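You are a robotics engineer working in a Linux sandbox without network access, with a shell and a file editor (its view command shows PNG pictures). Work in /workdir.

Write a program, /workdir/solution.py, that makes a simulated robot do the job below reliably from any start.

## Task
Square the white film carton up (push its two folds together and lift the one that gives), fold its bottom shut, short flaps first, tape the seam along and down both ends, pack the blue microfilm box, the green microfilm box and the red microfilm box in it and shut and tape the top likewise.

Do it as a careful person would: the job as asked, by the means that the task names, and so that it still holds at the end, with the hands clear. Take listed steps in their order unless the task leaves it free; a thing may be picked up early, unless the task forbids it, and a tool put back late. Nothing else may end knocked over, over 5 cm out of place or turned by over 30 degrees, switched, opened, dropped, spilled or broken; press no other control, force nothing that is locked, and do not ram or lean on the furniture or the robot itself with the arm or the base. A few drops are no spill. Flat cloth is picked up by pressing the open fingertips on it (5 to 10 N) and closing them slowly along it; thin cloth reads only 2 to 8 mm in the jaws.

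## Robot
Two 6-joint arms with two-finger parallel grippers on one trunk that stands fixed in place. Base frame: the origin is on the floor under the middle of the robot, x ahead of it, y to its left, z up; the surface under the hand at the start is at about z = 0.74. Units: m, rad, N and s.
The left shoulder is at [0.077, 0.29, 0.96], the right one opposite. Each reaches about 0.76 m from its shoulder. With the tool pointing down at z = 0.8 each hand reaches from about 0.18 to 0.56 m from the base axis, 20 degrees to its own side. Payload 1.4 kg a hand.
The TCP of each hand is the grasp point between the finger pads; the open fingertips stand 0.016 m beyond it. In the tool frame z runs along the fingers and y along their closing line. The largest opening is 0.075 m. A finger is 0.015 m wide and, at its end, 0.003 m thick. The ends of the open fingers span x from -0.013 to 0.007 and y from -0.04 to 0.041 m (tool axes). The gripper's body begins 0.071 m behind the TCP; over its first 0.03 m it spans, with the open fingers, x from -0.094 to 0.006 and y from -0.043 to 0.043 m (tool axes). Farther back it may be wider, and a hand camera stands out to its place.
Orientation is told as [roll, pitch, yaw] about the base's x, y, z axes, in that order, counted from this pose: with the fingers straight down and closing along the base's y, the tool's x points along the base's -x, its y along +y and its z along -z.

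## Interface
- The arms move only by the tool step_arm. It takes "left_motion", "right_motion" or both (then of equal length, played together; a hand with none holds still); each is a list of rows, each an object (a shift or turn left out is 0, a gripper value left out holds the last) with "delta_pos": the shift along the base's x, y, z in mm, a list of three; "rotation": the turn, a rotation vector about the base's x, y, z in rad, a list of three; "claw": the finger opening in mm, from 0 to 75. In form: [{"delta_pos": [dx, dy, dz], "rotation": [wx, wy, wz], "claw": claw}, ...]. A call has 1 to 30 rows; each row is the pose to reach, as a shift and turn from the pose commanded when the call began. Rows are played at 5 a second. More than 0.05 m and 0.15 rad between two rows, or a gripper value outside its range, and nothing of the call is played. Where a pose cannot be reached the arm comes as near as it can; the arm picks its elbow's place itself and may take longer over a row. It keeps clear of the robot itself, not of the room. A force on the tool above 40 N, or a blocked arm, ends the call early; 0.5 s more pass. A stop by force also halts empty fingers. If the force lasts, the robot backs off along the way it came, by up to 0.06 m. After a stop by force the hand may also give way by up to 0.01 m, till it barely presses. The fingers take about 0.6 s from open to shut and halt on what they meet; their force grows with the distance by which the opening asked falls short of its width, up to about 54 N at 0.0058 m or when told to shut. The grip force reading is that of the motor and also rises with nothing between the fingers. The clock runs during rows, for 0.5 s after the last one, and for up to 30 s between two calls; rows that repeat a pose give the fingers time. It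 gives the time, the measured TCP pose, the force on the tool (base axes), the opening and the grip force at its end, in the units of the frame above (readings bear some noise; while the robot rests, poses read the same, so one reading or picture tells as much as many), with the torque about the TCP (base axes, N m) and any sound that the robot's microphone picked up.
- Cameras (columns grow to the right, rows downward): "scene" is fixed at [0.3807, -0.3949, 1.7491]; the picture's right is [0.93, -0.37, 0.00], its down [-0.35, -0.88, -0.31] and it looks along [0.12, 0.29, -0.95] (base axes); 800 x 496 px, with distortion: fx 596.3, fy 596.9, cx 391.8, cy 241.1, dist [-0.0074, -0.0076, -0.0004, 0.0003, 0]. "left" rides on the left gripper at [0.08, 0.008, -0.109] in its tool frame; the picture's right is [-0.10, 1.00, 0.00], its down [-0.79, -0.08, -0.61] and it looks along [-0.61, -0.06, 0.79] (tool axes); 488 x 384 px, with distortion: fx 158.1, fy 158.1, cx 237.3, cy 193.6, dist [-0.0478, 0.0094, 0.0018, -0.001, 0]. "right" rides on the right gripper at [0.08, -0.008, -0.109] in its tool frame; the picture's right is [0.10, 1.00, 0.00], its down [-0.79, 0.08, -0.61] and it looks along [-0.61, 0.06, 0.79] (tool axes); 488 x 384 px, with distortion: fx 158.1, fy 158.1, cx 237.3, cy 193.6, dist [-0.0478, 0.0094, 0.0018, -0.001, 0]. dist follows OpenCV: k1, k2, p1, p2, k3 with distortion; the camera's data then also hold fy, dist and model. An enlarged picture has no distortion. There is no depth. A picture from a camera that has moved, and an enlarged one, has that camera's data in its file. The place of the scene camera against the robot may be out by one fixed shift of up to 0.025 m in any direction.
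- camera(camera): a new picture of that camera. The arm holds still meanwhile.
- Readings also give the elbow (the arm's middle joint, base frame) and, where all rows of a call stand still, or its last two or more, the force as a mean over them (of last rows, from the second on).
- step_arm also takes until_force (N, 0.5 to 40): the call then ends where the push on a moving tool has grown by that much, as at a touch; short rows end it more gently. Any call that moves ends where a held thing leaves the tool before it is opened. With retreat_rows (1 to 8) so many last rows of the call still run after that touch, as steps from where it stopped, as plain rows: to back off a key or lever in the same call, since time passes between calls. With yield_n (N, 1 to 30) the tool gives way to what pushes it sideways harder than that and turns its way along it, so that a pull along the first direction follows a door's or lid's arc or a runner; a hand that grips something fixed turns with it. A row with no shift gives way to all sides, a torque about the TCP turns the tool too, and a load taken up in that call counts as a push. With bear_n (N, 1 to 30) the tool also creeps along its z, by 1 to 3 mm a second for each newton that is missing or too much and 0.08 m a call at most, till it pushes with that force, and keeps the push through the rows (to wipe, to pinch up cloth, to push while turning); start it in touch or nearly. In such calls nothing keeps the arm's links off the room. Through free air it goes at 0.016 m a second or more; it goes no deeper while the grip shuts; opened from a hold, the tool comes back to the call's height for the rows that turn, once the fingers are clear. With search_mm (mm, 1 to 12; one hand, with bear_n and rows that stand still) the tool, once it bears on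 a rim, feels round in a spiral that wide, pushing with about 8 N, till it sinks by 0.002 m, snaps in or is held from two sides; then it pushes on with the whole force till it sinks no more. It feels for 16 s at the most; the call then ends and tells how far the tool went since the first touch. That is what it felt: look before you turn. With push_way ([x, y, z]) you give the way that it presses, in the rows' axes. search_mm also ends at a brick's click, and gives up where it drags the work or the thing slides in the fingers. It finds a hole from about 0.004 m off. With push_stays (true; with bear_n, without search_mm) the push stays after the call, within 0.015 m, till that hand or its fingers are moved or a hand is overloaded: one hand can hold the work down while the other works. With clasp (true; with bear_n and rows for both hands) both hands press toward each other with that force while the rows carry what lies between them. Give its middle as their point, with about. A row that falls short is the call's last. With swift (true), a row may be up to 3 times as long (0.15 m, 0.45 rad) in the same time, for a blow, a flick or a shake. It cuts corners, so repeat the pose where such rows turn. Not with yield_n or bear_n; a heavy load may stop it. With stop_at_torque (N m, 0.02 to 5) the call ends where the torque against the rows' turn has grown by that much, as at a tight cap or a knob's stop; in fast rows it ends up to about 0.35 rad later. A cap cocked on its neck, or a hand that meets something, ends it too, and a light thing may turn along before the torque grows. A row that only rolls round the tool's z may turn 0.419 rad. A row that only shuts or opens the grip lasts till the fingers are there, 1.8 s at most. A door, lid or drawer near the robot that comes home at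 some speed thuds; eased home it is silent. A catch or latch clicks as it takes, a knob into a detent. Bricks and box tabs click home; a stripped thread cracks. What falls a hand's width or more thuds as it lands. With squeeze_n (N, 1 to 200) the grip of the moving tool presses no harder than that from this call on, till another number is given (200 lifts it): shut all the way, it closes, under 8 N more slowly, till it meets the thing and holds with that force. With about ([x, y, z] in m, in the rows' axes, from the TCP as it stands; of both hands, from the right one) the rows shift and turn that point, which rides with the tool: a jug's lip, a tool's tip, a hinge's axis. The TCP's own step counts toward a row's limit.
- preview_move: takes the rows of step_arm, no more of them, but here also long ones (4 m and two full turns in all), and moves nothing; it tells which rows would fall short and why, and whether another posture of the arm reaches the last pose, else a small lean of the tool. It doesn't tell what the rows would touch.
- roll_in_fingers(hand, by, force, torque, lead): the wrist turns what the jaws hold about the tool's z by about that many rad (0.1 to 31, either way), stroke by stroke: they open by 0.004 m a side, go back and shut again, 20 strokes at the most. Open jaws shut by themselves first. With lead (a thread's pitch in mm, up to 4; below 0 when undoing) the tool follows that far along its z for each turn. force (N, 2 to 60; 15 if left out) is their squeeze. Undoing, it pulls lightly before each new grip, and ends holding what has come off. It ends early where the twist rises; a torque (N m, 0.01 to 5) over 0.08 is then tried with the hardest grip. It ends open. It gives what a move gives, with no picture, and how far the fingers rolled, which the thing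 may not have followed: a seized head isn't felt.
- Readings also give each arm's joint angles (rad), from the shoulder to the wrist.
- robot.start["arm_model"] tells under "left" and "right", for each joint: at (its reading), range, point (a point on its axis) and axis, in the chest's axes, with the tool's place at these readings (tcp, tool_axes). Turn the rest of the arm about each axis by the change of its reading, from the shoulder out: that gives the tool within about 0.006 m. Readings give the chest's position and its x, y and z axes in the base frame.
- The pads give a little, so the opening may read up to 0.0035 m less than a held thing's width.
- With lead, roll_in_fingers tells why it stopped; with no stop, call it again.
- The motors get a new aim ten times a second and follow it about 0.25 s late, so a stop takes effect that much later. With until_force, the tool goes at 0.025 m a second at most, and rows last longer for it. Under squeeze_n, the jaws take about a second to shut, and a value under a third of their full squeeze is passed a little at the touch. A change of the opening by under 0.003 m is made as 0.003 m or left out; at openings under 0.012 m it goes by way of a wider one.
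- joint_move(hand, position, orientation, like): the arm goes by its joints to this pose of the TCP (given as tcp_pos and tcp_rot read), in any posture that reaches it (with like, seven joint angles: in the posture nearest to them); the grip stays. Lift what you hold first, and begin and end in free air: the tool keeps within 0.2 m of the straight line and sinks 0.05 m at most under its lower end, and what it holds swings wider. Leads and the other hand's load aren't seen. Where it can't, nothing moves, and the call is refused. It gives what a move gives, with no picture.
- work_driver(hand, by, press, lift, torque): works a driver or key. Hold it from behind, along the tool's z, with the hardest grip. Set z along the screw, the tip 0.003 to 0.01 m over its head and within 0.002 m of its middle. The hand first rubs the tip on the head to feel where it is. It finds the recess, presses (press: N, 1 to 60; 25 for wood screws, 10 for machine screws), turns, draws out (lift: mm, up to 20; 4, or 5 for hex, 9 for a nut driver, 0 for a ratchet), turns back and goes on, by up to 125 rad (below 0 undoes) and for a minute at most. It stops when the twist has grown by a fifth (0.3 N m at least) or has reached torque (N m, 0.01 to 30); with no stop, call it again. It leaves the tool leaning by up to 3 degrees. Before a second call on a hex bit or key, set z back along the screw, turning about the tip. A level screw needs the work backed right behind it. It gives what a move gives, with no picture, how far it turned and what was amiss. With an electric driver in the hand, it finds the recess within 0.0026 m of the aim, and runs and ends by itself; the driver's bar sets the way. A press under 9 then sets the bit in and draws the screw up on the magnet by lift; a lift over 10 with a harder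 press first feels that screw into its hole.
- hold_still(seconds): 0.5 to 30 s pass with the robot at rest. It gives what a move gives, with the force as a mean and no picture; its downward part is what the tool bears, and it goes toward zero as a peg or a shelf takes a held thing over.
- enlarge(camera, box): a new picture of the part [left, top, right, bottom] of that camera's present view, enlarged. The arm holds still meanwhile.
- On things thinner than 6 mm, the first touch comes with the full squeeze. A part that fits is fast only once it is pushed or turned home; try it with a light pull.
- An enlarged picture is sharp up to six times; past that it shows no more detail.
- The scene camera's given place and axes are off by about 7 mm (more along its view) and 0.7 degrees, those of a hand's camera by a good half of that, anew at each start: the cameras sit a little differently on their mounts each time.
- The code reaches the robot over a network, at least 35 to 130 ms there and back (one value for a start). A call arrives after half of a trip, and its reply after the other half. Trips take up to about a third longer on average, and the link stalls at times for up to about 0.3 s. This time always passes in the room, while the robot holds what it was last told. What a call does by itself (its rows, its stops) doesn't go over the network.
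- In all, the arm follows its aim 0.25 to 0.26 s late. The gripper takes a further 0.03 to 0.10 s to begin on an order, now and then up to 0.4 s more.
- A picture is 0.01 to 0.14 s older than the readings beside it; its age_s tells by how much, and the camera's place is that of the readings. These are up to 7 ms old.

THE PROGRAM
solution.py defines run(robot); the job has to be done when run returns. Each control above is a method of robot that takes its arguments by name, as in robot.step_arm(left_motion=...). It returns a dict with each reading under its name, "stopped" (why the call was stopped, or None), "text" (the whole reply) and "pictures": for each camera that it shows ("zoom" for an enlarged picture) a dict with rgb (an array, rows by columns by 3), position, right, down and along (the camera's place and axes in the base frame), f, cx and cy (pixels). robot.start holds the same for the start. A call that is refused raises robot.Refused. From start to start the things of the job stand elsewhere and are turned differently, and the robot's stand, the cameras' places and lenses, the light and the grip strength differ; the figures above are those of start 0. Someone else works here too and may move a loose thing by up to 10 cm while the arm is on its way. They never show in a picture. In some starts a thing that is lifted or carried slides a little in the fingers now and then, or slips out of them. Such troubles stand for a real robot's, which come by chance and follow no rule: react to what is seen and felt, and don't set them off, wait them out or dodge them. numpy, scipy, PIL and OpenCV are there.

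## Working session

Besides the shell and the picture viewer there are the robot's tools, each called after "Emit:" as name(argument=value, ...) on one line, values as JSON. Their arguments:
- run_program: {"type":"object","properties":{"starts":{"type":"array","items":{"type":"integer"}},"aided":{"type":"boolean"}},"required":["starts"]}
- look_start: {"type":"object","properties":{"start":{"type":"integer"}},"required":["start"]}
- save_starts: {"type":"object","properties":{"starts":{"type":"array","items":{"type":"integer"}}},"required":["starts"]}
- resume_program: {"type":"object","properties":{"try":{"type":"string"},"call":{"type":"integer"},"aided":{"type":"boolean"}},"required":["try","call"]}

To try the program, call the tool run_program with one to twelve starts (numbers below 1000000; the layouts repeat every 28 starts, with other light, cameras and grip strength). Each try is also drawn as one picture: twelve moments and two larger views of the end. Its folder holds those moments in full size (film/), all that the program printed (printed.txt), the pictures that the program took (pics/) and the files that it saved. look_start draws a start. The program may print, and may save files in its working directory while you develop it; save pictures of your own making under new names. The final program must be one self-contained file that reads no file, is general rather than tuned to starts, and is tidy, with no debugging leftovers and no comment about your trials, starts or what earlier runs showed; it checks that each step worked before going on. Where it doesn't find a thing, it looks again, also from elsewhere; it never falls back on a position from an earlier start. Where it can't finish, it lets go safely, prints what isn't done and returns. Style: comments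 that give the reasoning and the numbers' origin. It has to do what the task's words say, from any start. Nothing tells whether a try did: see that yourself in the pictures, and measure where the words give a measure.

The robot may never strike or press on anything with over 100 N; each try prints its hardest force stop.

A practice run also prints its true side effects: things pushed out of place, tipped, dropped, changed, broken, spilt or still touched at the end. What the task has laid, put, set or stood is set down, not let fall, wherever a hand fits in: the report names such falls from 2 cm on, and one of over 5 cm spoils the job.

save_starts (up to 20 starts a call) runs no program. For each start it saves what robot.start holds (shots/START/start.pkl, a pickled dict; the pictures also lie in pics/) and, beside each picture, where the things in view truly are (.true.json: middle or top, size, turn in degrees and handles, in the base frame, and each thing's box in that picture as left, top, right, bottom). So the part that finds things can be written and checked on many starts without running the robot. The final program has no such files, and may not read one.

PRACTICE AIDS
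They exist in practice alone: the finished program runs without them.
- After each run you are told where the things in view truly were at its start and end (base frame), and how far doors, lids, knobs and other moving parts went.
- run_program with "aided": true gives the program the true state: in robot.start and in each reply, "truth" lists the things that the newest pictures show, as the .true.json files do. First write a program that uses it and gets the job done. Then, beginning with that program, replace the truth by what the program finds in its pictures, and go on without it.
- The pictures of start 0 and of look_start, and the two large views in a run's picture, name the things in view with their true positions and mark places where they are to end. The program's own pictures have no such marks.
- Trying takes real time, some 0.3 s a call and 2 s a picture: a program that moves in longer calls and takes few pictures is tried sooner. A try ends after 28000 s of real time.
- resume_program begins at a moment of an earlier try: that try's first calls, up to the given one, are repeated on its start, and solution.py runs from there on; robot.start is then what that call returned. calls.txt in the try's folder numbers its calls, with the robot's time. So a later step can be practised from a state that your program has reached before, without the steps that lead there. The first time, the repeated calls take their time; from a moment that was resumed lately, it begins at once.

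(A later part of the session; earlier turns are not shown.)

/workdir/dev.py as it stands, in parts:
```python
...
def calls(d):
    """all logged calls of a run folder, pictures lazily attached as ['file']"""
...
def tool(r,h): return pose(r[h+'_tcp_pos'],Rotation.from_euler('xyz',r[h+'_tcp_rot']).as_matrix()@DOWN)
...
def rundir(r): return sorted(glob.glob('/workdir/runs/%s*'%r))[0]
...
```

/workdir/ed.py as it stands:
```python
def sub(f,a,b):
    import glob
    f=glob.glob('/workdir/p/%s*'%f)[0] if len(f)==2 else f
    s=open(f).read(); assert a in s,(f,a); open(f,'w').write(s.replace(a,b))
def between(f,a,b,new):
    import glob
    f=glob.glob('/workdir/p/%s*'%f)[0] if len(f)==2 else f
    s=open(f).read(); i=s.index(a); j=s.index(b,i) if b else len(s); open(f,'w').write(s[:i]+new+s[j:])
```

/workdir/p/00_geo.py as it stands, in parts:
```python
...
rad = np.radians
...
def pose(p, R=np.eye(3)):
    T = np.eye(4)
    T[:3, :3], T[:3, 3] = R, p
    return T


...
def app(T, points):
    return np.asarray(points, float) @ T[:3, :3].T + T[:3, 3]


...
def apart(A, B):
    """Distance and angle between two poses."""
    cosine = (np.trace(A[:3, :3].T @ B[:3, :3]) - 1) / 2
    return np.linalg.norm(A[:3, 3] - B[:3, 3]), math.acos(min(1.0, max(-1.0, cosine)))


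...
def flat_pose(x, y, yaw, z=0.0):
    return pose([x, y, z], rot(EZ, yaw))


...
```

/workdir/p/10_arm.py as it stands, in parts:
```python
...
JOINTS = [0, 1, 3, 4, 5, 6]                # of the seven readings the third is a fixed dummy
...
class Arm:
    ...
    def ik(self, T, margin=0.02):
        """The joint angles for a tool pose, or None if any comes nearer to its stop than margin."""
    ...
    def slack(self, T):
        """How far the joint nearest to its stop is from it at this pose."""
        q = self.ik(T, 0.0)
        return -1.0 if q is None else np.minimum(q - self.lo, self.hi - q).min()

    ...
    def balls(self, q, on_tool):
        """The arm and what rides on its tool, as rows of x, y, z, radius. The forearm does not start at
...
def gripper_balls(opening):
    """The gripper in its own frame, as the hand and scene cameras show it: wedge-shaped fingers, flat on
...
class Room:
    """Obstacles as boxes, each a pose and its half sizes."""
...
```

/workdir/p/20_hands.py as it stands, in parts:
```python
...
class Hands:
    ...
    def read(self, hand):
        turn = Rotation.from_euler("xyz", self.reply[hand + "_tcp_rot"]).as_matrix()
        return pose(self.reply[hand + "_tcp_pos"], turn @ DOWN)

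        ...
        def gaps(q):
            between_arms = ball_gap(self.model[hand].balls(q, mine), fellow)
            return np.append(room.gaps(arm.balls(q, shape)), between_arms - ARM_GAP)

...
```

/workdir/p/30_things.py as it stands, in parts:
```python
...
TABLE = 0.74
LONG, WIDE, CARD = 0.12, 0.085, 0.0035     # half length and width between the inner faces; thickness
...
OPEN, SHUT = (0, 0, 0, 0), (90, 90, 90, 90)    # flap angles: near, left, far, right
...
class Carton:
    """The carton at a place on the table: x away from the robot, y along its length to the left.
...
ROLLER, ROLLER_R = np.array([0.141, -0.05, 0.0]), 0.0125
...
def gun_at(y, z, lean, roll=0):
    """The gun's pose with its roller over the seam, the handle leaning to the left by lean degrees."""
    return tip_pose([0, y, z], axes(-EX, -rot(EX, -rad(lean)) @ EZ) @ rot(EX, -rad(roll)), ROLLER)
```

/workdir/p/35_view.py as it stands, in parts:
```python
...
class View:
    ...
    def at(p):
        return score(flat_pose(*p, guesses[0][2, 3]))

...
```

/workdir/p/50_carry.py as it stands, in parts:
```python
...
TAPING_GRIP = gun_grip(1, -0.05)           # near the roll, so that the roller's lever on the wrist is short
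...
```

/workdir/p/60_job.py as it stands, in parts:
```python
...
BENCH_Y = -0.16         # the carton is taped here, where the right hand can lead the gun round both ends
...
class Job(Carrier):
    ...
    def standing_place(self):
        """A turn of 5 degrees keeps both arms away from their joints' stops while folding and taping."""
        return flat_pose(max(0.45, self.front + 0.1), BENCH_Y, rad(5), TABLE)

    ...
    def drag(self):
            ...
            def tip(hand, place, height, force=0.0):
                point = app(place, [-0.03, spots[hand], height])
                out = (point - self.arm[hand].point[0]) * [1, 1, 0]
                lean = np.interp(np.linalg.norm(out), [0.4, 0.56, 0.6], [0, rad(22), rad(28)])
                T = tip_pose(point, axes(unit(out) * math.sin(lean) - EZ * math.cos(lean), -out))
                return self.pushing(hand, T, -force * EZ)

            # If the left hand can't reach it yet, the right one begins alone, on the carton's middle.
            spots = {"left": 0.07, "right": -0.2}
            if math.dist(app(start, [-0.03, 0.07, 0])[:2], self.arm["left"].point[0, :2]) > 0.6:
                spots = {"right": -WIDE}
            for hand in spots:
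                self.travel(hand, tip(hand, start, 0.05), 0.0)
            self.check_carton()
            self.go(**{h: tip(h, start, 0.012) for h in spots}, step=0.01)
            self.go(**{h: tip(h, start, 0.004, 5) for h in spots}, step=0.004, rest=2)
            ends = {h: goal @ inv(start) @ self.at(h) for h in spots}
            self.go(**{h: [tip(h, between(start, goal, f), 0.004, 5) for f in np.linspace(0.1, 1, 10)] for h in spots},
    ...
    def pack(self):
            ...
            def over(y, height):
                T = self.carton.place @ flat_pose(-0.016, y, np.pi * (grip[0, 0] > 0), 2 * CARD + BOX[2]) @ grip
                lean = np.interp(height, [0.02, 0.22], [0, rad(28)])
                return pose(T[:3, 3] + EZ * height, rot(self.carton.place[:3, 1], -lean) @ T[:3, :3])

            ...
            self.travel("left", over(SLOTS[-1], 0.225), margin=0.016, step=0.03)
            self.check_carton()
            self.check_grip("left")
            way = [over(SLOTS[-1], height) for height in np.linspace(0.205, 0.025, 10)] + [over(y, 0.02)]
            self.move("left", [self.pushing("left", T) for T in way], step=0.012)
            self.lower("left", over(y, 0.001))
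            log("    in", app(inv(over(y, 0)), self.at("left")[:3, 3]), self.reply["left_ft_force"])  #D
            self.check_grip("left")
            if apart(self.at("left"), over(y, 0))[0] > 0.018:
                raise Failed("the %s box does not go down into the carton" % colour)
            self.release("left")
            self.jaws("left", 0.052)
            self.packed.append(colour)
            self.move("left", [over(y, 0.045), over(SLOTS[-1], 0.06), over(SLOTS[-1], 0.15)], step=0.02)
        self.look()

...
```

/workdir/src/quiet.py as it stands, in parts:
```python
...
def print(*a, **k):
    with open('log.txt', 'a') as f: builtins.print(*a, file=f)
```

Emit:
run_program(starts=[160,164,168,171,172,173], aided=true)

```text
start 160: the program ran to its end; ended at 1211 s after 579 calls; force stops 0; side effects: none; picture: runs/117_start160/film.png
truly, at the start (base frame, m): blue microfilm box middle [0.407, 0.16, 0.789], turned 9.0 degrees; white film carton inside top [0.386, -0.02, 0.828], turned -100.0 degrees; green microfilm box middle [0.347, 0.227, 0.789], turned 5.0 degrees; red microfilm box middle [0.556, 0.254, 0.789], turned 4.0 degrees; white film carton back bottom flap middle [0.306, -0.178, 0.752], turned to 0.0 degrees (shut 90.0, open 0.0); white film carton front bottom flap middle [0.337, -0.011, 0.742], turned to 0.0 degrees (shut 90.0, open 0.0); white film carton left bottom flap middle [0.348, 0.023, 0.749], turned to 0.0 degrees (shut 90.0, open 0.0); white film carton back wall middle [0.406, -0.196, 0.752], turned to 178.0 degrees (shut 90.0, open 0.0); white film carton left wall middle [0.443, 0.005, 0.749], turned to 2.0 degrees (shut 90.0, open 0.0); white film carton back top flap middle [0.506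, -0.215, 0.752], turned to 0.0 degrees (shut 90.0, open 0.0); white film carton front top flap middle [0.537, -0.048, 0.742], turned to 0.0 degrees (shut 90.0, open 0.0); white film carton left top flap middle [0.539, -0.013, 0.749], turned to 0.0 degrees (shut 90.0, open 0.0)
truly, at the end (base frame, m): white film carton middle [0.532, -0.185, 0.8], turned -88.0 degrees; red microfilm box middle [0.433, -0.126, 0.796], turned 2.0 degrees; white film carton right top flap middle [0.448, -0.267, 0.854], turned to 90.0 degrees (shut 90.0, open 0.0); white film carton right wall middle [0.449, -0.31, 0.8], turned to 89.8 degrees (shut 90.0, open 0.0); white film carton back top flap middle [0.402, -0.19, 0.858], turned to 90.3 degrees (shut 90.0, open 0.0); white film carton back wall middle [0.358, -0.191, 0.8], turned to 90.2 degrees (shut 90.0, open 0.0); red tape gun middle [0.469, -0.511, 0.769], turned 15.0 degrees; white film carton front top flap middle [0.489, -0.186, 0.858], turned to 90.1 degrees (shut 90.0, open 0.0); white film carton left top flap middle [0.443, -0.109, 0.854], turned to 90.0 degrees (shut 90.0, open 0.0); white film carton left wall middle [0.441, -0.066, 0.8], turned to 89.8 degrees (shut 90.0, open 0.0)
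truly, parts that move: white film carton back bottom flap turns from 90 (shut) to 0 (open) degrees: 0 at the start, -12.8 to 90.3 on the way, 90 at the end; white film carton front bottom flap turns from 90 (shut) to 0 (open) degrees: 0 at the start, -0.4 to 90.3 on the way, 90 at the end; white film carton left bottom flap turns from 90 (shut) to 0 (open) degrees: 0 at the start, 0 to 102 on the way, 89.7 at the end; white film carton back wall turns from 90 (shut) to 0 (open) degrees: 178 at the start, 46.6 to 178 on the way, 90.2 at the end; white film carton left wall turns from 90 (shut) to 0 (open) degrees: 2 at the start, 2 to 133.4 on the way, 89.8 at the end; white film carton back top flap turns from 90 (shut) to 0 (open) degrees: 0 at the start, 0 to 90.3 on the way, 90.3 at the end; white film carton front top flap turns from 90 (shut) to 0 (open) degrees: 0 at the start, -14.7 to 90.3 on the way, 90.1 at the end; white film carton left top flap turns from 90 (shut) to 0 (open) degrees: 0 at the start, -0.9 to 95.3 on the way, 90 at the end
ok t=1211

start 164: the program ran to its end; ended at 1271 s after 608 calls; force stops 0; side effects: none; picture: runs/117_start164/film.png
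truly, at the start (base frame, m): white film carton middle [0.408, -0.156, 0.742], turned -94.0 degrees; blue microfilm box middle [0.303, 0.185, 0.789], turned 11.0 degrees; white film carton inside top [0.356, -0.152, 0.828], turned -94.0 degrees; green microfilm box middle [0.463, 0.15, 0.789], turned -100.0 degrees; red microfilm box middle [0.475, 0.054, 0.789], turned 5.0 degrees; white film carton left bottom flap middle [0.314, -0.113, 0.749], turned to 0.0 degrees (shut 90.0, open 0.0); white film carton front bottom flap middle [0.307, -0.148, 0.742], turned to 0.0 degrees (shut 90.0, open 0.0); white film carton left wall middle [0.411, -0.121, 0.749], turned to 2.0 degrees (shut 90.0, open 0.0); white film carton back bottom flap middle [0.294, -0.317, 0.752], turned to 0.0 degrees (shut 90.0, open 0.0); white film carton left top flap middle [0.508, -0.128, 0.749], turned to 0.0 degrees (shut 90.0, open 0.0); white film carton front top flap middle [0.509, -0.164, 0.742], turned to 0.0 degrees (shut 90.0, open 0.0); white film carton back wall middle [0.395, -0.325, 0.752], turned to 178.0 degrees (shut 90.0, open 0.0); white film carton back top flap middle [0.496, -0.333, 0.752], turned to 0.0 degrees (shut 90.0, open 0.0)
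truly, at the end (base frame, m): white film carton middle [0.53, -0.179, 0.8], turned -88.0 degrees; red microfilm box middle [0.42, -0.121, 0.796], turned -178.0 degrees; white film carton right top flap middle [0.446, -0.262, 0.854], turned to 89.9 degrees (shut 90.0, open 0.0); white film carton right wall middle [0.448, -0.305, 0.8], turned to 89.1 degrees (shut 90.0, open 0.0); white film carton back top flap middle [0.4, -0.186, 0.858], turned to 90.2 degrees (shut 90.0, open 0.0); red tape gun middle [0.381, -0.55, 0.769], turned 15.0 degrees; white film carton back wall middle [0.357, -0.188, 0.8], turned to 90.9 degrees (shut 90.0, open 0.0); white film carton front top flap middle [0.487, -0.18, 0.858], turned to 90.1 degrees (shut 90.0, open 0.0); white film carton left top flap middle [0.441, -0.105, 0.854], turned to 89.9 degrees (shut 90.0, open 0.0); white film carton left wall middle [0.438, -0.062, 0.8], turned to 89.1 degrees (shut 90.0, open 0.0)
truly, parts that move: white film carton left bottom flap turns from 90 (shut) to 0 (open) degrees: 0 at the start, 0 to 100.3 on the way, 89.7 at the end; white film carton front bottom flap turns from 90 (shut) to 0 (open) degrees: 0 at the start, -1.5 to 90.3 on the way, 90 at the end; white film carton left wall turns from 90 (shut) to 0 (open) degrees: 2 at the start, 2 to 133.6 on the way, 89.1 at the end; white film carton back bottom flap turns from 90 (shut) to 0 (open) degrees: 0 at the start, -12.3 to 90.3 on the way, 90 at the end; white film carton left top flap turns from 90 (shut) to 0 (open) degrees: 0 at the start, -1.2 to 91.4 on the way, 89.9 at the end; white film carton front top flap turns from 90 (shut) to 0 (open) degrees: 0 at the start, -14.9 to 90.3 on the way, 90.1 at the end; white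 film carton back wall turns from 90 (shut) to 0 (open) degrees: 178 at the start, 46.4 to 178 on the way, 90.9 at the end; white film carton back top flap turns from 90 (shut) to 0 (open) degrees: 0 at the start, 0 to 90.3 on the way, 90.2 at the end
Trouble with packing the boxes: the red box does not go down into the carton.
ok t=1270

start 168: the program ran to its end; ended at 1233 s after 577 calls; force stops 0; side effects: none; picture: runs/117_start168/film.png
truly, at the start (base frame, m): white film carton middle [0.483, -0.135, 0.742], turned -84.0 degrees; blue microfilm box middle [0.567, 0.081, 0.789], turned -43.0 degrees; white film carton inside top [0.431, -0.14, 0.828], turned -84.0 degrees; green microfilm box middle [0.513, 0.218, 0.789], turned -129.0 degrees; red microfilm box middle [0.404, 0.153, 0.789], turned 63.0 degrees; white film carton left bottom flap middle [0.382, -0.11, 0.749], turned to 0.0 degrees (shut 90.0, open 0.0); white film carton front bottom flap middle [0.382, -0.146, 0.742], turned to 0.0 degrees (shut 90.0, open 0.0); white film carton back bottom flap middle [0.4, -0.314, 0.752], turned to 0.0 degrees (shut 90.0, open 0.0); white film carton left wall middle [0.479, -0.1, 0.749], turned to 2.0 degrees (shut 90.0, open 0.0); white film carton back wall middle [0.5, -0.304, 0.752], turned to 178.0 degrees (shut 90.0, open 0.0); white film carton left top flap middle [0.576, -0.09, 0.749], turned to 0.0 degrees (shut 90.0, open 0.0); white film carton front top flap middle [0.583, -0.124, 0.742], turned to 0.0 degrees (shut 90.0, open 0.0); white film carton back top flap middle [0.601, -0.293, 0.752], turned to 0.0 degrees (shut 90.0, open 0.0)
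truly, at the end (base frame, m): white film carton middle [0.544, -0.167, 0.8], turned -85.0 degrees; red microfilm box middle [0.437, -0.115, 0.796], turned -175.0 degrees; white film carton right top flap middle [0.466, -0.251, 0.854], turned to 90.0 degrees (shut 90.0, open 0.0); white film carton right wall middle [0.468, -0.294, 0.8], turned to 91.4 degrees (shut 90.0, open 0.0); white film carton back top flap middle [0.414, -0.174, 0.858], turned to 90.3 degrees (shut 90.0, open 0.0); white film carton back wall middle [0.371, -0.178, 0.8], turned to 88.6 degrees (shut 90.0, open 0.0); red tape gun middle [0.486, -0.516, 0.769], turned 6.0 degrees; white film carton front top flap middle [0.501, -0.171, 0.858], turned to 90.1 degrees (shut 90.0, open 0.0); white film carton left top flap middle [0.45, -0.094, 0.854], turned to 90.0 degrees (shut 90.0, open 0.0); white film carton left wall middle [0.447, -0.051, 0.8], turned to 91.4 degrees (shut 90.0, open 0.0)
truly, parts that move: white film carton left bottom flap turns from 90 (shut) to 0 (open) degrees: 0 at the start, 0 to 100.4 on the way, 89.7 at the end; white film carton front bottom flap turns from 90 (shut) to 0 (open) degrees: 0 at the start, -1.3 to 90.3 on the way, 90 at the end; white film carton back bottom flap turns from 90 (shut) to 0 (open) degrees: 0 at the start, -13.7 to 90.3 on the way, 90 at the end; white film carton left wall turns from 90 (shut) to 0 (open) degrees: 2 at the start, 2 to 133.9 on the way, 91.4 at the end; white film carton back wall turns from 90 (shut) to 0 (open) degrees: 178 at the start, 46.1 to 178 on the way, 88.6 at the end; white film carton left top flap turns from 90 (shut) to 0 (open) degrees: 0 at the start, 0 to 95 on the way, 90 at the end; white film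 carton front top flap turns from 90 (shut) to 0 (open) degrees: 0 at the start, -14 to 90.3 on the way, 90.1 at the end; white film carton back top flap turns from 90 (shut) to 0 (open) degrees: 0 at the start, 0 to 90.3 on the way, 90.3 at the end
ok t=1233

start 171: the program ran to its end; ended at 1274 s after 618 calls; force stops 0; side effects: none; picture: runs/117_start171/film.png
truly, at the start (base frame, m): white film carton middle [0.366, -0.088, 0.742], turned -58.0 degrees; blue microfilm box middle [0.314, 0.274, 0.789], turned -16.0 degrees; white film carton inside top [0.322, -0.115, 0.828], turned -58.0 degrees; green microfilm box middle [0.409, 0.144, 0.789], turned -93.0 degrees; red microfilm box middle [0.557, 0.227, 0.789], turned 4.0 degrees; white film carton left bottom flap middle [0.265, -0.11, 0.749], turned to 0.0 degrees (shut 90.0, open 0.0); white film carton left wall middle [0.347, -0.058, 0.749], turned to 2.0 degrees (shut 90.0, open 0.0); white film carton front bottom flap middle [0.281, -0.142, 0.742], turned to 0.0 degrees (shut 90.0, open 0.0); white film carton left top flap middle [0.429, -0.006, 0.749], turned to 0.0 degrees (shut 90.0, open 0.0); white film carton front top flap middle [0.452, -0.033, 0.742], turned to 0.0 degrees (shut 90.0, open 0.0); white film carton back bottom flap middle [0.372, -0.285, 0.752], turned to 0.0 degrees (shut 90.0, open 0.0); white film carton back wall middle [0.457, -0.231, 0.752], turned to 178.0 degrees (shut 90.0, open 0.0); white film carton back top flap middle [0.543, -0.177, 0.752], turned to 0.0 degrees (shut 90.0, open 0.0)
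truly, at the end (base frame, m): white film carton middle [0.542, -0.151, 0.8], turned -85.0 degrees; red microfilm box middle [0.437, -0.101, 0.796], turned -175.0 degrees; white film carton right top flap middle [0.462, -0.237, 0.854], turned to 89.9 degrees (shut 90.0, open 0.0); white film carton right wall middle [0.466, -0.28, 0.8], turned to 89.3 degrees (shut 90.0, open 0.0); red tape gun middle [0.428, -0.474, 0.769], turned 19.0 degrees; white film carton back top flap middle [0.412, -0.164, 0.858], turned to 90.2 degrees (shut 90.0, open 0.0); white film carton back wall middle [0.369, -0.167, 0.8], turned to 90.7 degrees (shut 90.0, open 0.0); white film carton front top flap middle [0.499, -0.154, 0.858], turned to 90.0 degrees (shut 90.0, open 0.0); white film carton left top flap middle [0.449, -0.081, 0.854], turned to 89.9 degrees (shut 90.0, open 0.0); white film carton left wall middle [0.445, -0.038, 0.8], turned to 89.3 degrees (shut 90.0, open 0.0)
truly, parts that move: white film carton left bottom flap turns from 90 (shut) to 0 (open) degrees: 0 at the start, 0 to 100 on the way, 89.7 at the end; white film carton left wall turns from 90 (shut) to 0 (open) degrees: 2 at the start, 2 to 134 on the way, 89.3 at the end; white film carton front bottom flap turns from 90 (shut) to 0 (open) degrees: 0 at the start, -1.3 to 90.3 on the way, 90 at the end; white film carton left top flap turns from 90 (shut) to 0 (open) degrees: 0 at the start, 0 to 95.1 on the way, 89.9 at the end; white film carton front top flap turns from 90 (shut) to 0 (open) degrees: 0 at the start, -13.7 to 90.3 on the way, 90 at the end; white film carton back bottom flap turns from 90 (shut) to 0 (open) degrees: 0 at the start, -10.8 to 90.3 on the way, 90 at the end; white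 film carton back wall turns from 90 (shut) to 0 (open) degrees: 178 at the start, 46 to 178 on the way, 90.7 at the end; white film carton back top flap turns from 90 (shut) to 0 (open) degrees: 0 at the start, 0 to 90.3 on the way, 90.2 at the end
Trouble with squaring the carton: a pose is out of reach.
Trouble with squaring the carton: a pose is out of reach.
ok t=1274

start 172: the program ran to its end; ended at 1230 s after 580 calls; force stops 0; side effects: none; picture: runs/117_start172/film.png
truly, at the start (base frame, m): white film carton middle [0.31, -0.166, 0.742], turned -82.0 degrees; blue microfilm box middle [0.314, 0.071, 0.789], turned -4.0 degrees; white film carton inside top [0.258, -0.173, 0.828], turned -82.0 degrees; green microfilm box middle [0.444, 0.076, 0.789], turned -123.0 degrees; red microfilm box middle [0.437, 0.243, 0.789], turned -124.0 degrees; white film carton left wall middle [0.305, -0.131, 0.749], turned to 2.0 degrees (shut 90.0, open 0.0); white film carton left bottom flap middle [0.209, -0.144, 0.749], turned to 0.0 degrees (shut 90.0, open 0.0); white film carton left top flap middle [0.402, -0.118, 0.749], turned to 0.0 degrees (shut 90.0, open 0.0); white film carton front bottom flap middle [0.21, -0.18, 0.742], turned to 0.0 degrees (shut 90.0, open 0.0); white film carton front top flap middle [0.41, -0.152, 0.742], turned to 0.0 degrees (shut 90.0, open 0.0); white film carton back wall middle [0.333, -0.334, 0.752], turned to 178.0 degrees (shut 90.0, open 0.0); white film carton back bottom flap middle [0.233, -0.348, 0.752], turned to 0.0 degrees (shut 90.0, open 0.0); white film carton back top flap middle [0.433, -0.321, 0.752], turned to 0.0 degrees (shut 90.0, open 0.0)
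truly, at the end (base frame, m): white film carton middle [0.543, -0.156, 0.8], turned -85.0 degrees; red microfilm box middle [0.437, -0.106, 0.796], turned 5.0 degrees; white film carton right top flap middle [0.463, -0.243, 0.854], turned to 90.0 degrees (shut 90.0, open 0.0); white film carton right wall middle [0.467, -0.286, 0.8], turned to 89.1 degrees (shut 90.0, open 0.0); white film carton back top flap middle [0.413, -0.17, 0.858], turned to 90.3 degrees (shut 90.0, open 0.0); white film carton back wall middle [0.37, -0.174, 0.8], turned to 90.9 degrees (shut 90.0, open 0.0); red tape gun middle [0.399, -0.587, 0.769], turned -14.0 degrees; white film carton front top flap middle [0.5, -0.16, 0.858], turned to 90.2 degrees (shut 90.0, open 0.0); white film carton left top flap middle [0.45, -0.086, 0.854], turned to 90.0 degrees (shut 90.0, open 0.0); white film carton left wall middle [0.446, -0.044, 0.8], turned to 89.1 degrees (shut 90.0, open 0.0)
truly, parts that move: white film carton left wall turns from 90 (shut) to 0 (open) degrees: 2 at the start, 2 to 134.5 on the way, 89.1 at the end; white film carton left bottom flap turns from 90 (shut) to 0 (open) degrees: 0 at the start, 0 to 100.1 on the way, 89.8 at the end; white film carton left top flap turns from 90 (shut) to 0 (open) degrees: 0 at the start, 0 to 95 on the way, 90 at the end; white film carton front bottom flap turns from 90 (shut) to 0 (open) degrees: 0 at the start, -0.7 to 90.3 on the way, 90 at the end; white film carton front top flap turns from 90 (shut) to 0 (open) degrees: 0 at the start, -14.5 to 90.3 on the way, 90.2 at the end; white film carton back wall turns from 90 (shut) to 0 (open) degrees: 178 at the start, 45.5 to 178 on the way, 90.9 at the end; white film carton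 back bottom flap turns from 90 (shut) to 0 (open) degrees: 0 at the start, -13.9 to 90.3 on the way, 90 at the end; white film carton back top flap turns from 90 (shut) to 0 (open) degrees: 0 at the start, -0.6 to 90.3 on the way, 90.3 at the end
ok t=1230

start 173: the program ran to its end; ended at 1427 s after 695 calls; force stops 0; side effects: none; picture: runs/117_start173/film.png
truly, at the start (base frame, m): blue microfilm box middle [0.3, 0.109, 0.789], turned 36.0 degrees; white film carton inside top [0.338, -0.065, 0.828], turned -90.0 degrees; green microfilm box middle [0.403, 0.159, 0.789], turned -84.0 degrees; red microfilm box middle [0.572, 0.194, 0.789], turned 3.0 degrees; white film carton left bottom flap middle [0.293, -0.03, 0.749], turned to 0.0 degrees (shut 90.0, open 0.0); white film carton front bottom flap middle [0.289, -0.065, 0.742], turned to 0.0 degrees (shut 90.0, open 0.0); white film carton left wall middle [0.39, -0.03, 0.749], turned to 2.0 degrees (shut 90.0, open 0.0); white film carton back bottom flap middle [0.289, -0.235, 0.752], turned to 0.0 degrees (shut 90.0, open 0.0); white film carton back wall middle [0.39, -0.235, 0.752], turned to 178.0 degrees (shut 90.0, open 0.0); white film carton left top flap middle [0.487, -0.03, 0.749], turned to 0.0 degrees (shut 90.0, open 0.0); white film carton front top flap middle [0.491, -0.065, 0.742], turned to 0.0 degrees (shut 90.0, open 0.0); white film carton back top flap middle [0.491, -0.235, 0.752], turned to 0.0 degrees (shut 90.0, open 0.0)
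truly, at the end (base frame, m): white film carton middle [0.539, -0.146, 0.8], turned -84.0 degrees; red microfilm box middle [0.433, -0.098, 0.796], turned 7.0 degrees; red tape gun middle [0.368, -0.497, 0.769], turned 17.0 degrees; white film carton right top flap middle [0.461, -0.233, 0.854], turned to 90.0 degrees (shut 90.0, open 0.0); white film carton right wall middle [0.465, -0.276, 0.8], turned to 90.4 degrees (shut 90.0, open 0.0); white film carton back top flap middle [0.409, -0.159, 0.858], turned to 90.3 degrees (shut 90.0, open 0.0); white film carton back wall middle [0.366, -0.164, 0.8], turned to 89.6 degrees (shut 90.0, open 0.0); white film carton front top flap middle [0.496, -0.151, 0.858], turned to 90.1 degrees (shut 90.0, open 0.0); white film carton left top flap middle [0.443, -0.077, 0.854], turned to 90.0 degrees (shut 90.0, open 0.0); white film carton left wall middle [0.439, -0.034, 0.8], turned to 90.4 degrees (shut 90.0, open 0.0)
truly, parts that move: white film carton left bottom flap turns from 90 (shut) to 0 (open) degrees: 0 at the start, -0.1 to 104 on the way, 89.7 at the end; white film carton front bottom flap turns from 90 (shut) to 0 (open) degrees: 0 at the start, -1.5 to 90.3 on the way, 90 at the end; white film carton left wall turns from 90 (shut) to 0 (open) degrees: 2 at the start, 2 to 133.5 on the way, 90.4 at the end; white film carton back bottom flap turns from 90 (shut) to 0 (open) degrees: 0 at the start, -10.1 to 90.3 on the way, 90 at the end; white film carton back wall turns from 90 (shut) to 0 (open) degrees: 178 at the start, 46.5 to 178 on the way, 89.6 at the end; white film carton left top flap turns from 90 (shut) to 0 (open) degrees: 0 at the start, -0.3 to 95.1 on the way, 90 at the end; white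 film carton front top flap turns from 90 (shut) to 0 (open) degrees: 0 at the start, -14.8 to 90.3 on the way, 90.1 at the end; white film carton back top flap turns from 90 (shut) to 0 (open) degrees: 0 at the start, 0 to 90.3 on the way, 90.3 at the end
Trouble with squaring the carton: a pose is out of reach.
Trouble with taping the top: the right arm does not get where it should.
ok t=1427
```

```bash
cd /workdir; cat lg.sh; for s in 171 173; do echo "--- $s"; sed -n '/== 3/,/== 4/p' runs/117_start$s/log.txt | cut -c1-220; done; echo --- 173; sed -n '/== 12/,$p' runs/117_start173/log.txt | grep -v "roller\|heard: rip$\|rest " | cut -c1-250; echo --- 164;  sed -n '/== 10/,/== 11/p' runs/117_start164/log.txt | cut -c1-250
```

```text
# usage: lg.sh [run-prefix] [from-pattern]
if [ -z "$1" ]; then p=$(ls -d /workdir/runs/* | tail -1 | cut -d_ -f1); else p=/workdir/runs/$1; fi
for d in $p*; do echo "##### $(basename $d)"; if [ -n "$2" ]; then sed -n "/$2/,\$p" $d/log.txt; else cat $d/log.txt; fi | grep -v '^  File\|^    [a-z]*\.[a-z_]*(\|\^\^\|~~\|Traceback\|^    raise\|^    ok = \|^$' | cut -c1-260; done
--- 171
== 3 squaring the carton t=236 cpu=28
    carton [ 0.359 -0.094  0.543] 2.0 False 0.92 0.0
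    check 0.014 0.01 170
    TROUBLE squaring the carton a pose is out of reach
    carton [ 0.431 -0.133  0.073] 2.0 False 0.9 0.0
    carton [ 0.431 -0.133  0.073] 2.0 False 1.0 0.0
    check 0.004 0.0 49
    TROUBLE squaring the carton a pose is out of reach
    carton [ 0.456 -0.16   0.03 ] 2.0 False 1.0 0.0
    carton [ 0.456 -0.16   0.03 ] 2.0 False 1.0 0.0
    check 0.0 0.0 0
    levels 0.011564624384167055 0.0019101665401364265 [-0.114  0.003  0.012]
    ledge [-0.129 -0.002 -0.006]
    carton [ 0.47  -0.152  0.045] 90.0 False 0.81 0.01
    C [0.366, -0.088, 0.742] yaw -58.0 tilt 0 lew=91 | b [0.279, 0.354, 0.789] -89 | g [0.449, 0.358, 0.789] -89 | r [0.365, 0.354, 0.789] 90 | G [0.373, -0.663, 0.769] 31
== 4 standing it bottom up t=382 cpu=32
--- 173
== 3 squaring the carton t=247 cpu=30
    carton [ 0.388 -0.07  -0.014] 2.0 False 1.0 0.0
    check 0.001 0.005 20
    TROUBLE squaring the carton a pose is out of reach
    carton [ 0.455 -0.154  0.036] 2.0 False 1.0 0.0
    carton [ 0.455 -0.154  0.036] 2.0 False 1.0 0.0
    check 0.001 0.01 75
    levels 0.01311579620499781 -0.002060829966167077 [-0.113  0.003  0.013]
    ledge [-0.129 -0.001 -0.006]
    carton [ 0.469 -0.153  0.056] 90.0 False 0.73 0.0
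    C [0.474, -0.146, 0.742] yaw -86.0 tilt 0 lew=90 | b [0.45, 0.354, 0.789] 91 | g [0.366, 0.355, 0.789] -89 | r [0.28, 0.357, 0.789] -89 | G [0.375, -0.667, 0.769] 31
== 4 standing it bottom up t=358 cpu=33
--- 173
== 12 taping the top t=1072 cpu=48
    take gun [ 0.362 -0.671  0.534] [ 0.364 -0.67   0.555]
    width 0.0219
    slip [-0.  0. -2.] 
    check 0.001 0.0 11
    slip [-0.  0. -2.] 
    slip [-0.  0. -2.] 
    felt 
    slip [-0.  0. -3.] 
    felt 
      1178.6 right hand out of reach, approached as far as the arm can: row 24 (row 24: the arm would meet the robot's body; short by 0.007 m and 0.017 rad)
    TROUBLE taping the top the right arm does not get where it should
      1188.9 heard: snap
    landed 0.0 [1.2, -1.6, -0.6]
    set gun [ 0.364 -0.67   0.553] [ 0.366 -0.67   0.565]
    carton [ 0.449 -0.18   0.127] 90.0 True 0.99 0.0
    check 0.001 0.01 51
    carton [ 0.448 -0.161  0.097] 90.0 True 0.99 0.0
    carton [ 0.448 -0.161  0.097] 90.0 True 0.99 0.0
    down left [0.003 0.09  0.002]
    carton [ 0.448 -0.161  0.097] 90.0 True 0.79 0.0
    down left [0.002 0.091 0.001]
    take gun [ 0.364 -0.67   0.553] [ 0.366 -0.671  0.565]
    width 0.0219
    slip [-0.  0.  0.] 
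    check 0.0 0.0 0
    slip [-1.  0. -1.] 
    slip [-1.  0. -2.] 
    felt 
    slip [-1.  0. -2.] 
    felt 
    down left [-0.02   0.063  0.003]
    slip [-0.  0. -2.] 
    felt 
      1385.6 heard: snap
    landed 0.0 [0.4, -0.4, -1.2]
    set gun [ 0.366 -0.671  0.564] [ 0.367 -0.672  0.574]
    carton [ 0.448 -0.161  0.097] 90.0 True 0.98 0.0
    covered 1.0
    C [0.539, -0.146, 0.8] yaw -84.0 tilt 90 bab=90 bat=90 frb=90 frt=90 leb=90 let=90 lew=90 rib=90 rit=90 | b [0.444, -0.222, 0.796] -172 | g [0.44, -0.177, 0.792] 9 | r [0.433, -0.098, 0.796] 7 | G [0.379, -0.668, 0.769] 33
== 13 putting the tape gun back t=1401 cpu=54
    take gun [ 0.366 -0.671  0.564] [ 0.367 -0.672  0.584]
    width 0.0219
    landed 0.0 [-1.1, 0.5, 2.5]
    set gun [ 0.358 -0.5    0.275] [ 0.361 -0.502  0.285]
    C [0.539, -0.146, 0.8] yaw -84.0 tilt 90 bab=90 bat=90 frb=90 frt=90 leb=90 let=90 lew=90 rib=90 rit=90 | b [0.444, -0.222, 0.796] -172 | g [0.44, -0.177, 0.792] 9 | r [0.433, -0.098, 0.796] 7 | G [0.368, -0.497, 0.769] 17
--- 164
== 10 packing the boxes t=755 cpu=37
    take blue [0.28  0.35  1.571] [0.286 0.35  1.591]
    width 0.0395
    check 0.001 0.0 8
    in [-0.001  0.001 -0.   ] [0.9, -0.2, 2.6]
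    take green [0.365 0.35  1.571] [0.369 0.35  1.577]
    width 0.0395
    check 0.001 0.015 36
    in [-0.    -0.001  0.001] [5.4, -3.7, -1.5]
    take red [0.45  0.35  1.571] [0.456 0.35  1.597]
    width 0.0395
    check 0.001 0.0 14
    in [-0.001 -0.001 -0.019] [2.9, -0.3, 20.7]
    TROUBLE packing the boxes the red box does not go down into the carton
    landed 0.006000000000000005 [0.3, -2.5, 21.2]
    set red [0.454 0.35  1.587] [0.459 0.356 1.594]
    carton [0.39  0.092 0.005] 90.0 True 0.9 0.01
    take red [0.454 0.35  1.587] [0.46  0.354 1.627]
    width 0.0395
    check 0.001 0.0 9
    in [ 0.003  0.    -0.003] [-2.0, 1.0, 6.8]
    carton [0.39  0.092 0.005] 90.0 True 0.91 0.01
    C [0.479, 0.078, 0.8] yaw -92.0 tilt 90 bab=90 frb=90 leb=90 lew=88 rib=90 | b [0.378, 0.018, 0.796] 178 | g [0.382, 0.074, 0.793] -7 | r [0.375, 0.142, 0.796] 179 | G [0.339, -0.679, 0.769] 29
== 11 folding the top shut t=917 cpu=42
```

```bash
cd /workdir && cat > t34.py <<'E'
exec(open('dev.py').read())
for r,t0,t1 in (('117_start173',255,285),('117_start171',250,315)):
    C=calls(rundir(r))
    for c in C:
        if t0<c['t']<t1 and c['name']=='step_arm': print(r,round(c['t'],1),tool(c['reply'],'left')[:3,3],np.degrees(c['reply']['left_joint angles']).round(),tool(c['reply'],'right')[:3,3])
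wall, lid = LONG + CARD + ROLLER_R, CARD + ROLLER_R
R2=Room({"shoulders": (pose([0, 0, 0.8]), (0.165, 0.7, 0.045))})
C=calls(rundir('117_start173'))
for c in C:
    if 1170<c['t']<1180 and c['name']=='step_arm':
        q=np.array(c['reply']['right_joint angles'])[JOINTS]; B=A['right'].balls(q,gripper_balls(0.022))[:-7]
        print(round(c['t'],1),tool(c['reply'],'right')[:3,3],np.degrees(q).round(),R2.gaps(B), B[np.argmin([R2.gaps(b[None])[0] for b in B])])
for lower in (OPEN,SHUT):
  print(lower)
  for x in (0.44,0.45,0.46,0.47,0.48,0.49):
    out=[]
    for a in (-1,1,3,5,7,9):
        top=Carton(flat_pose(x,BENCH_Y,rad(a),TABLE),True,lower=lower,upper=SHUT).top()
        Ts=[top@gun_at(*p)@TAPING_GRIP for p in ((wall+0.016,-0.006,95),(wall,-0.045,95),(wall+0.03,-0.035,92),(wall+0.03,lid+0.025,88))]
        Q=[A['right'].ik(T,-1) for T in Ts]
        out.append('   --     ' if any(q is None for q in Q) else '%3d/%3d   '%(np.degrees(min(A['right'].slack(T) for T in Ts)),1e3*min(R2.gaps(A['right'].balls(q,gripper_balls(0.022))[:-7]).min() for q in Q)))
    print(x,*out)
E
python3 t34.py
```

```text
117_start173 257.1 [0.357 0.002 0.808] [46. 47.  0. 78. 52. 94.  3.] [ 0.36  -0.266  0.81 ]
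117_start173 258.7 [0.359 0.001 0.771] [46. 51.  0. 79. 46. 94.  3.] [ 0.361 -0.266  0.771]
117_start173 260.3 [0.359 0.001 0.767] [46. 52.  0. 79. 45. 94.  3.] [ 0.36  -0.266  0.768]
117_start173 263.3 [ 0.414 -0.072  0.768] [47. 62.  0. 59. 44. 94.  3.] [ 0.424 -0.346  0.767]
117_start173 265.3 [ 0.422 -0.081  0.768] [48. 71.  0. 41. 56. 95.  3.] [ 0.432 -0.354  0.768]
117_start173 266.9 [ 0.428 -0.088  0.768] [48. 77.  0. 28. 63. 95.  3.] [ 0.439 -0.359  0.768]
117_start173 268.5 [ 0.428 -0.087  0.771] [48. 76.  0. 30. 62. 96.  3.] [ 0.439 -0.359  0.768]
117_start173 270.7 [ 0.429 -0.085  0.774] [48. 76.  0. 30. 63. 96.  3.] [ 0.443 -0.361  0.767]
117_start173 272.5 [ 0.42  -0.078  0.826] [48. 68.  0. 34. 67. 96.  3.] [ 0.448 -0.361  0.765]
117_start173 273.3 [ 0.42  -0.078  0.826] [48. 68.  0. 34. 67. 96.  3.] [ 0.447 -0.361  0.767]
117_start173 274.7 [ 0.42  -0.078  0.826] [48. 68.  0. 34. 67. 96.  3.] [ 0.447 -0.361  0.766]
117_start173 276.3 [ 0.42  -0.078  0.826] [48. 68.  0. 34. 67. 96.  3.] [ 0.447 -0.361  0.821]
117_start173 280.3 [0.297 0.404 0.999] [-22.  -7.   0. 106.  66.  88. -19.] [ 0.447 -0.361  0.821]
117_start173 282.9 [0.297 0.404 0.999] [-21.  -7.   0. 106.  66.  88. -19.] [ 0.303 -0.4    1.003]
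117_start173 283.7 [0.297 0.404 0.999] [-21.  -7.   0. 106.  66.  88. -19.] [ 0.304 -0.4    1.003]
117_start173 284.5 [0.297 0.404 0.999] [-21.  -7.   0. 106.  66.  88. -19.] [ 0.303 -0.4    1.003]
117_start171 253.9 [ 0.401 -0.053  0.764] [46. 63.  0. 58. 50. 89. -0.] [ 0.425 -0.331  0.767]
117_start171 255.5 [ 0.4   -0.053  0.768] [46. 63.  0. 57. 51. 89. -0.] [ 0.425 -0.332  0.767]
117_start171 257.7 [ 0.399 -0.058  0.772] [46. 62.  0. 57. 51. 88. -0.] [ 0.425 -0.333  0.766]
117_start171 259.5 [ 0.399 -0.058  0.826] [46. 59.  0. 50. 61. 88.  0.] [ 0.426 -0.334  0.765]
117_start171 260.7 [ 0.399 -0.058  0.827] [46. 59.  0. 50. 61. 88.  0.] [ 0.425 -0.332  0.766]
117_start171 262.1 [ 0.399 -0.058  0.827] [46. 59.  0. 50. 61. 88.  0.] [ 0.425 -0.33   0.767]
117_start171 263.6 [ 0.399 -0.058  0.827] [46. 59.  0. 50. 61. 88.  0.] [ 0.426 -0.33   0.821]
117_start171 267.4 [0.299 0.405 1.   ] [-24.  -6.   0. 105.  67.  84. -22.] [ 0.426 -0.33   0.821]
117_start171 269.8 [0.299 0.405 1.   ] [-24.  -6.   0. 105.  67.  84. -22.] [ 0.311 -0.395  0.999]
117_start171 270.6 [0.299 0.405 1.   ] [-24.  -6.   0. 105.  67.  84. -22.] [ 0.311 -0.395  0.999]
117_start171 271.4 [0.299 0.405 1.   ] [-24.  -6.   0. 105.  67.  84. -22.] [ 0.311 -0.395  0.999]
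117_start171 274.3 [0.299 0.405 1.   ] [-24.  -6.   0. 105.  67.  84. -22.] [ 0.243 -0.471  1.018]
117_start171 278.4 [ 0.398 -0.061  0.807] [47. 55.  0. 62. 49. 90.  0.] [ 0.243 -0.47   1.018]
117_start171 281.0 [ 0.398 -0.061  0.806] [47. 55.  0. 63. 49. 90.  0.] [ 0.426 -0.327  0.806]
117_start171 282.5 [ 0.398 -0.06   0.768] [47. 58.  0. 66. 43. 90.  0.] [ 0.425 -0.327  0.768]
117_start171 284.3 [ 0.398 -0.059  0.765] [47. 58.  0. 66. 42. 90.  0.] [ 0.425 -0.326  0.767]
117_start171 287.3 [ 0.407 -0.061  0.764] [46. 63.  0. 58. 48. 89.  0.] [ 0.425 -0.335  0.767]
117_start171 289.7 [ 0.435 -0.081  0.765] [45. 77.  0. 29. 62. 89. -0.] [ 0.435 -0.355  0.767]
117_start171 290.9 [ 0.434 -0.082  0.765] [45. 76.  0. 32. 61. 89. -0.] [ 0.436 -0.354  0.767]
117_start171 292.0 [ 0.433 -0.083  0.765] [45. 75.  0. 32. 60. 89. -0.] [ 0.436 -0.354  0.767]
117_start171 293.3 [ 0.432 -0.083  0.768] [46. 75.  0. 32. 61. 89. -0.] [ 0.437 -0.354  0.767]
117_start171 295.1 [ 0.432 -0.081  0.772] [46. 75.  0. 32. 62. 89. -0.] [ 0.443 -0.357  0.766]
117_start171 297.0 [ 0.427 -0.076  0.826] [45. 70.  0. 29. 69. 89. -0.] [ 0.444 -0.357  0.765]
117_start171 298.4 [ 0.427 -0.076  0.825] [45. 70.  0. 29. 69. 89. -1.] [ 0.443 -0.357  0.766]
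117_start171 299.7 [ 0.427 -0.076  0.825] [45. 70.  0. 29. 69. 89. -1.] [ 0.443 -0.358  0.766]
117_start171 301.3 [ 0.427 -0.076  0.825] [45. 70.  0. 29. 69. 89. -1.] [ 0.443 -0.358  0.82 ]
117_start171 305.4 [0.3   0.406 1.001] [-24.  -6.   0. 105.  68.  84. -22.] [ 0.443 -0.358  0.82 ]
117_start171 307.9 [0.3   0.406 1.   ] [-24.  -6.   0. 105.  68.  84. -22.] [ 0.312 -0.396  0.998]
117_start171 308.7 [0.3   0.406 1.   ] [-24.  -6.   0. 105.  68.  84. -22.] [ 0.312 -0.396  0.998]
117_start171 309.5 [0.3   0.406 1.   ] [-24.  -6.   0. 105.  68.  84. -22.] [ 0.312 -0.396  0.998]
117_start171 312.1 [0.3   0.406 1.   ] [-24.  -6.   0. 105.  68.  84. -22.] [ 0.243 -0.47   1.019]
1170.8 [0.409 0.101 0.938] [ 67.  49. 103. -64. 151. -79.] [0.068] [0.21  0.058 0.944 0.04 ]
1172.0 [0.408 0.107 0.938] [ 68.  50. 101. -63. 152. -79.] [0.067] [0.21  0.064 0.943 0.04 ]
1173.2 [0.407 0.112 0.938] [ 68.  51. 100. -62. 152. -79.] [0.068] [0.21  0.068 0.943 0.04 ]
1178.6 [0.399 0.165 0.884] [ 71.  69.  80. -61. 155. -92.] [0.012] [0.205 0.121 0.878 0.04 ]
1179.5 [0.4   0.164 0.885] [ 71.  68.  80. -60. 155. -92.] [0.014] [0.206 0.121 0.881 0.04 ]
(0, 0, 0, 0)
0.44  19/ 72     20/ 63     21/ 54     22/ 46     23/ 39     23/ 33   
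0.45  20/ 80     21/ 70     22/ 61     23/ 52     23/ 44     23/ 37   
0.46  21/ 88     22/ 77     23/ 68     23/ 59     23/ 50     23/ 43   
0.47  22/ 95     23/ 85     23/ 75     23/ 66     23/ 57     23/ 49   
0.48    --       23/ 93     23/ 83     23/ 73     23/ 64     23/ 55   
0.49    --       23/101     23/ 90     23/ 80     23/ 71     23/ 62   
(90, 90, 90, 90)
0.44  19/ 42     20/ 33     21/ 23     22/ 13     23/  3     23/ -6   
0.45  20/ 48     21/ 41     22/ 31     23/ 21     23/ 11     23/  1   
0.46    --       22/ 47     23/ 39     23/ 29     23/ 19     23/  9   
0.47    --       23/ 54     23/ 46     23/ 37     23/ 27     23/ 17   
0.48    --       20/ 59     23/ 53     23/ 45     23/ 35     23/ 25   
0.49    --         --       23/ 59     23/ 52     23/ 43     23/ 34   
```

```bash
cd /workdir && python3 - <<'E'
from ed import *
sub('60','''        """A turn of 5 degrees keeps both arms away from their joints' stops while folding and taping."""
        return flat_pose(max(0.45, self.front + 0.1), BENCH_Y, rad(5), TABLE)''',
'''        """A turn of 5 degrees keeps both arms away from their joints' stops while folding and taping. On its
        shut bottom the carton is lower, and must stand farther out for the right wrist to clear the body."""
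        return flat_pose(max(0.45 if self.carton.lower == OPEN else 0.465, self.front + 0.1), BENCH_Y, rad(5), TABLE)''')
sub('60','[0.4, 0.56, 0.6], [0, rad(22), rad(28)]','[0.38, 0.53, 0.6], [0, rad(23), rad(28)]')
sub('60','spots = {"left": 0.07, "right": -0.2}','spots = {"left": 0.085, "right": -0.2}')
sub('60','app(start, [-0.03, 0.07, 0])[:2]','app(start, [-0.03, spots["left"], 0])[:2]')
sub('60','''            if apart(self.at("left"), over(y, 0))[0] > 0.018:''','''            if apart(self.at("left"), over(y, 0))[0] > 0.026:      # it may have slid down by that much''')
E
sed -n 255,362p p/60_job.py
```

```text
        way = [tips(place, press=4 + 2 * len(self.packed)) for place in (start, aligned, end)]
        self.go(*map(list, zip(*way)), step=0.007, turn=0.04, rest=2)
        self.go(*map(list, zip(tips(end), tips(end, 0.03))), step=0.008)
        self.carton.place = end

    def grip_flaps(self, *hands):
        self.go(claw=dict.fromkeys(hands, 0.0), rest=2, squeeze_n=30)
        self.wait(0.5)
        self.check_flaps(*hands)

    def check_flaps(self, *hands):
        """A flap reads 3 mm in the jaws; less if it has slid out, more if it has jammed and prises them open."""
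        log("    flap", *[self.width(h) for h in hands])  #D
        if not all(0.0012 < self.width(h) < 0.006 for h in hands):
            raise Failed("a flap is not squarely between the fingers")

    def push_over(self):
        """Push the taped carton to the middle of the table, with two spread fingertips on its right end."""
        def tips(place, gap):
            return place @ tip_pose([0, -LONG - CARD - gap, 0.15], leaning(-1, 40, 20))

        start = self.carton.place
        goal = flat_pose(start[0, 3], 0, 0, TABLE)
        if start[1, 3] > -0.025:
            return
        self.travel("right", tips(start, 0.035), JAWS_OPEN, margin=0.018)
        self.check_carton()
        self.move("right", [tips(start, 0.004), tips(goal, 0.002)], step=0.008, rest=1)
        self.move("right", tips(goal, 0.035), step=0.015)
        self.carton.place = goal
        self.look()

    def lay_down(self):
        """Lay the carton on its far side, so that its open flaps face the robot. With those under it there
        is nothing to grip, so it is clasped between two fingertips on its end walls. They are set off its
        centre of mass, so that it swings most of the way round when lifted; lowering it about its far
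        edge does the rest."""
        if not self.carton.standing:
            return
        self.push_over()
        carton, goal = self.carton, flat_pose(max(0.51, self.front + 0.155), 0, 0, TABLE)
        pivot = np.array([-0.068, 0, 0.15])
        span = 2 * (LONG + CARD)

        def tips(axle, turn, press=0.0, lift=0.0, back=0.0):
            # The wrists have only just the range for this slant, and less of it farther apart.
            slant = 77 - 150 * back
            return [self.pushing(h, axle @ pose(SIDE[h] * (span / 2 + back) * EY) @ clasp(SIDE[h], slant, turn),
                                 lift * EZ - SIDE[h] * press * axle[:3, 1]) for h in HANDS]

        def carry(axles, turn, step):
            self.go(*map(list, zip(*[tips(axle, turn, 10, CARTON_WEIGHT / 2) for axle in axles])), step=step, rest=2)

        axle = carton.place @ pose(pivot)
        for hand, T in zip(HANDS, tips(axle, -30, back=0.026)):
            self.travel(hand, T, 0.0, margin=0.015)
        self.check_carton()
        self.go(*tips(axle, -30), step=0.008)
        # The fingertips are not quite where they are read, so the carton itself tells their distance.
        for _ in range(2):
            self.go(*tips(axle, -30, 10), step=0.005, rest=2)
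            left, right = (app(inv(axle) @ self.at(h), (0.005, 0, 0.016)) for h in HANDS)
            span = left[1] - right[1]
            log("    span", span, left, right, self.reply["left_ft_force"], self.reply["right_ft_force"])  #D
            if abs(span - 2 * (LONG + CARD)) > 0.022:
                raise Failed("the fingertips have not met the carton's end walls")
        arm = pivot - (WIDE + CARD) * EX
        arc = [goal @ pose(rot(EY, rad(angle)) @ arm - (WALL + FLAP) * EX) for angle in np.linspace(66, 90, 5)]
        height = np.linalg.norm(arm) + 0.016
        after = Carton(goal, upper=carton.lower, lower=carton.upper)
        self.maybe = [after, replace(carton, place=goal)]
        carry([pose(app(carton.place, [pivot[0] + 0.05, 0, height]), goal[:3, :3])], 10, 0.008)
        carry([moved(arc[0], [-0.01, 0, TABLE + height - arc[0][2, 3]])], 10, 0.012)
        self.wait(1)
        self.view()  #D
        carry(arc, 10, 0.008)
        self.go(*tips(arc[-1], 10, back=0.004), step=0.006)
        self.go(*tips(arc[-1], 0, back=0.026), step=0.012)
        self.carton = after
        self.look()
        if self.carton.standing:
            raise Failed("the carton has not turned over")

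    def crease(self, most):
        """Fold both short flaps in at once, so that the pushes cancel. Held down for a while, they spring
        back only halfway. Between slippery fingertips the open tube would fold up flat again, so the pads
        do the first part; from there on the flaps themselves keep it square."""
        def tips(shape, *angles):
            return [[self.carton.top() @ shape(SIDE[h], angle) for angle in angles] for h in HANDS]

        if self.carton.upper[1] < 20:
            for hand, (T,) in zip(HANDS, tips(fork, -16)):
                self.travel(hand, backed(T, 0.06), FORK, margin=0.015)
            self.check_carton()
            self.go(*tips(fork, -16, *range(-5, 56, 5)), step=0.012)
            self.wait(8)
            self.view()  #D
            self.go(*tips(fork, *range(50, 14, -5)))
            self.go(*[backed(self.aim[h], 0.055) for h in HANDS], step=0.02)
            self.carton.upper = (0, 25, 0, 25)
            self.look()
        for hand, (T,) in zip(HANDS, tips(creaser, 0)):
            self.travel(hand, T, 0.0, margin=0.015)
        self.check_carton()
        self.go(*tips(creaser, *np.linspace(10, most, 12)))
        self.wait(12)
        self.go(*tips(creaser, *np.linspace(most, 45, 7)))
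        self.go(*[raised(T, 0.05) for T, in tips(creaser, 40)])
```

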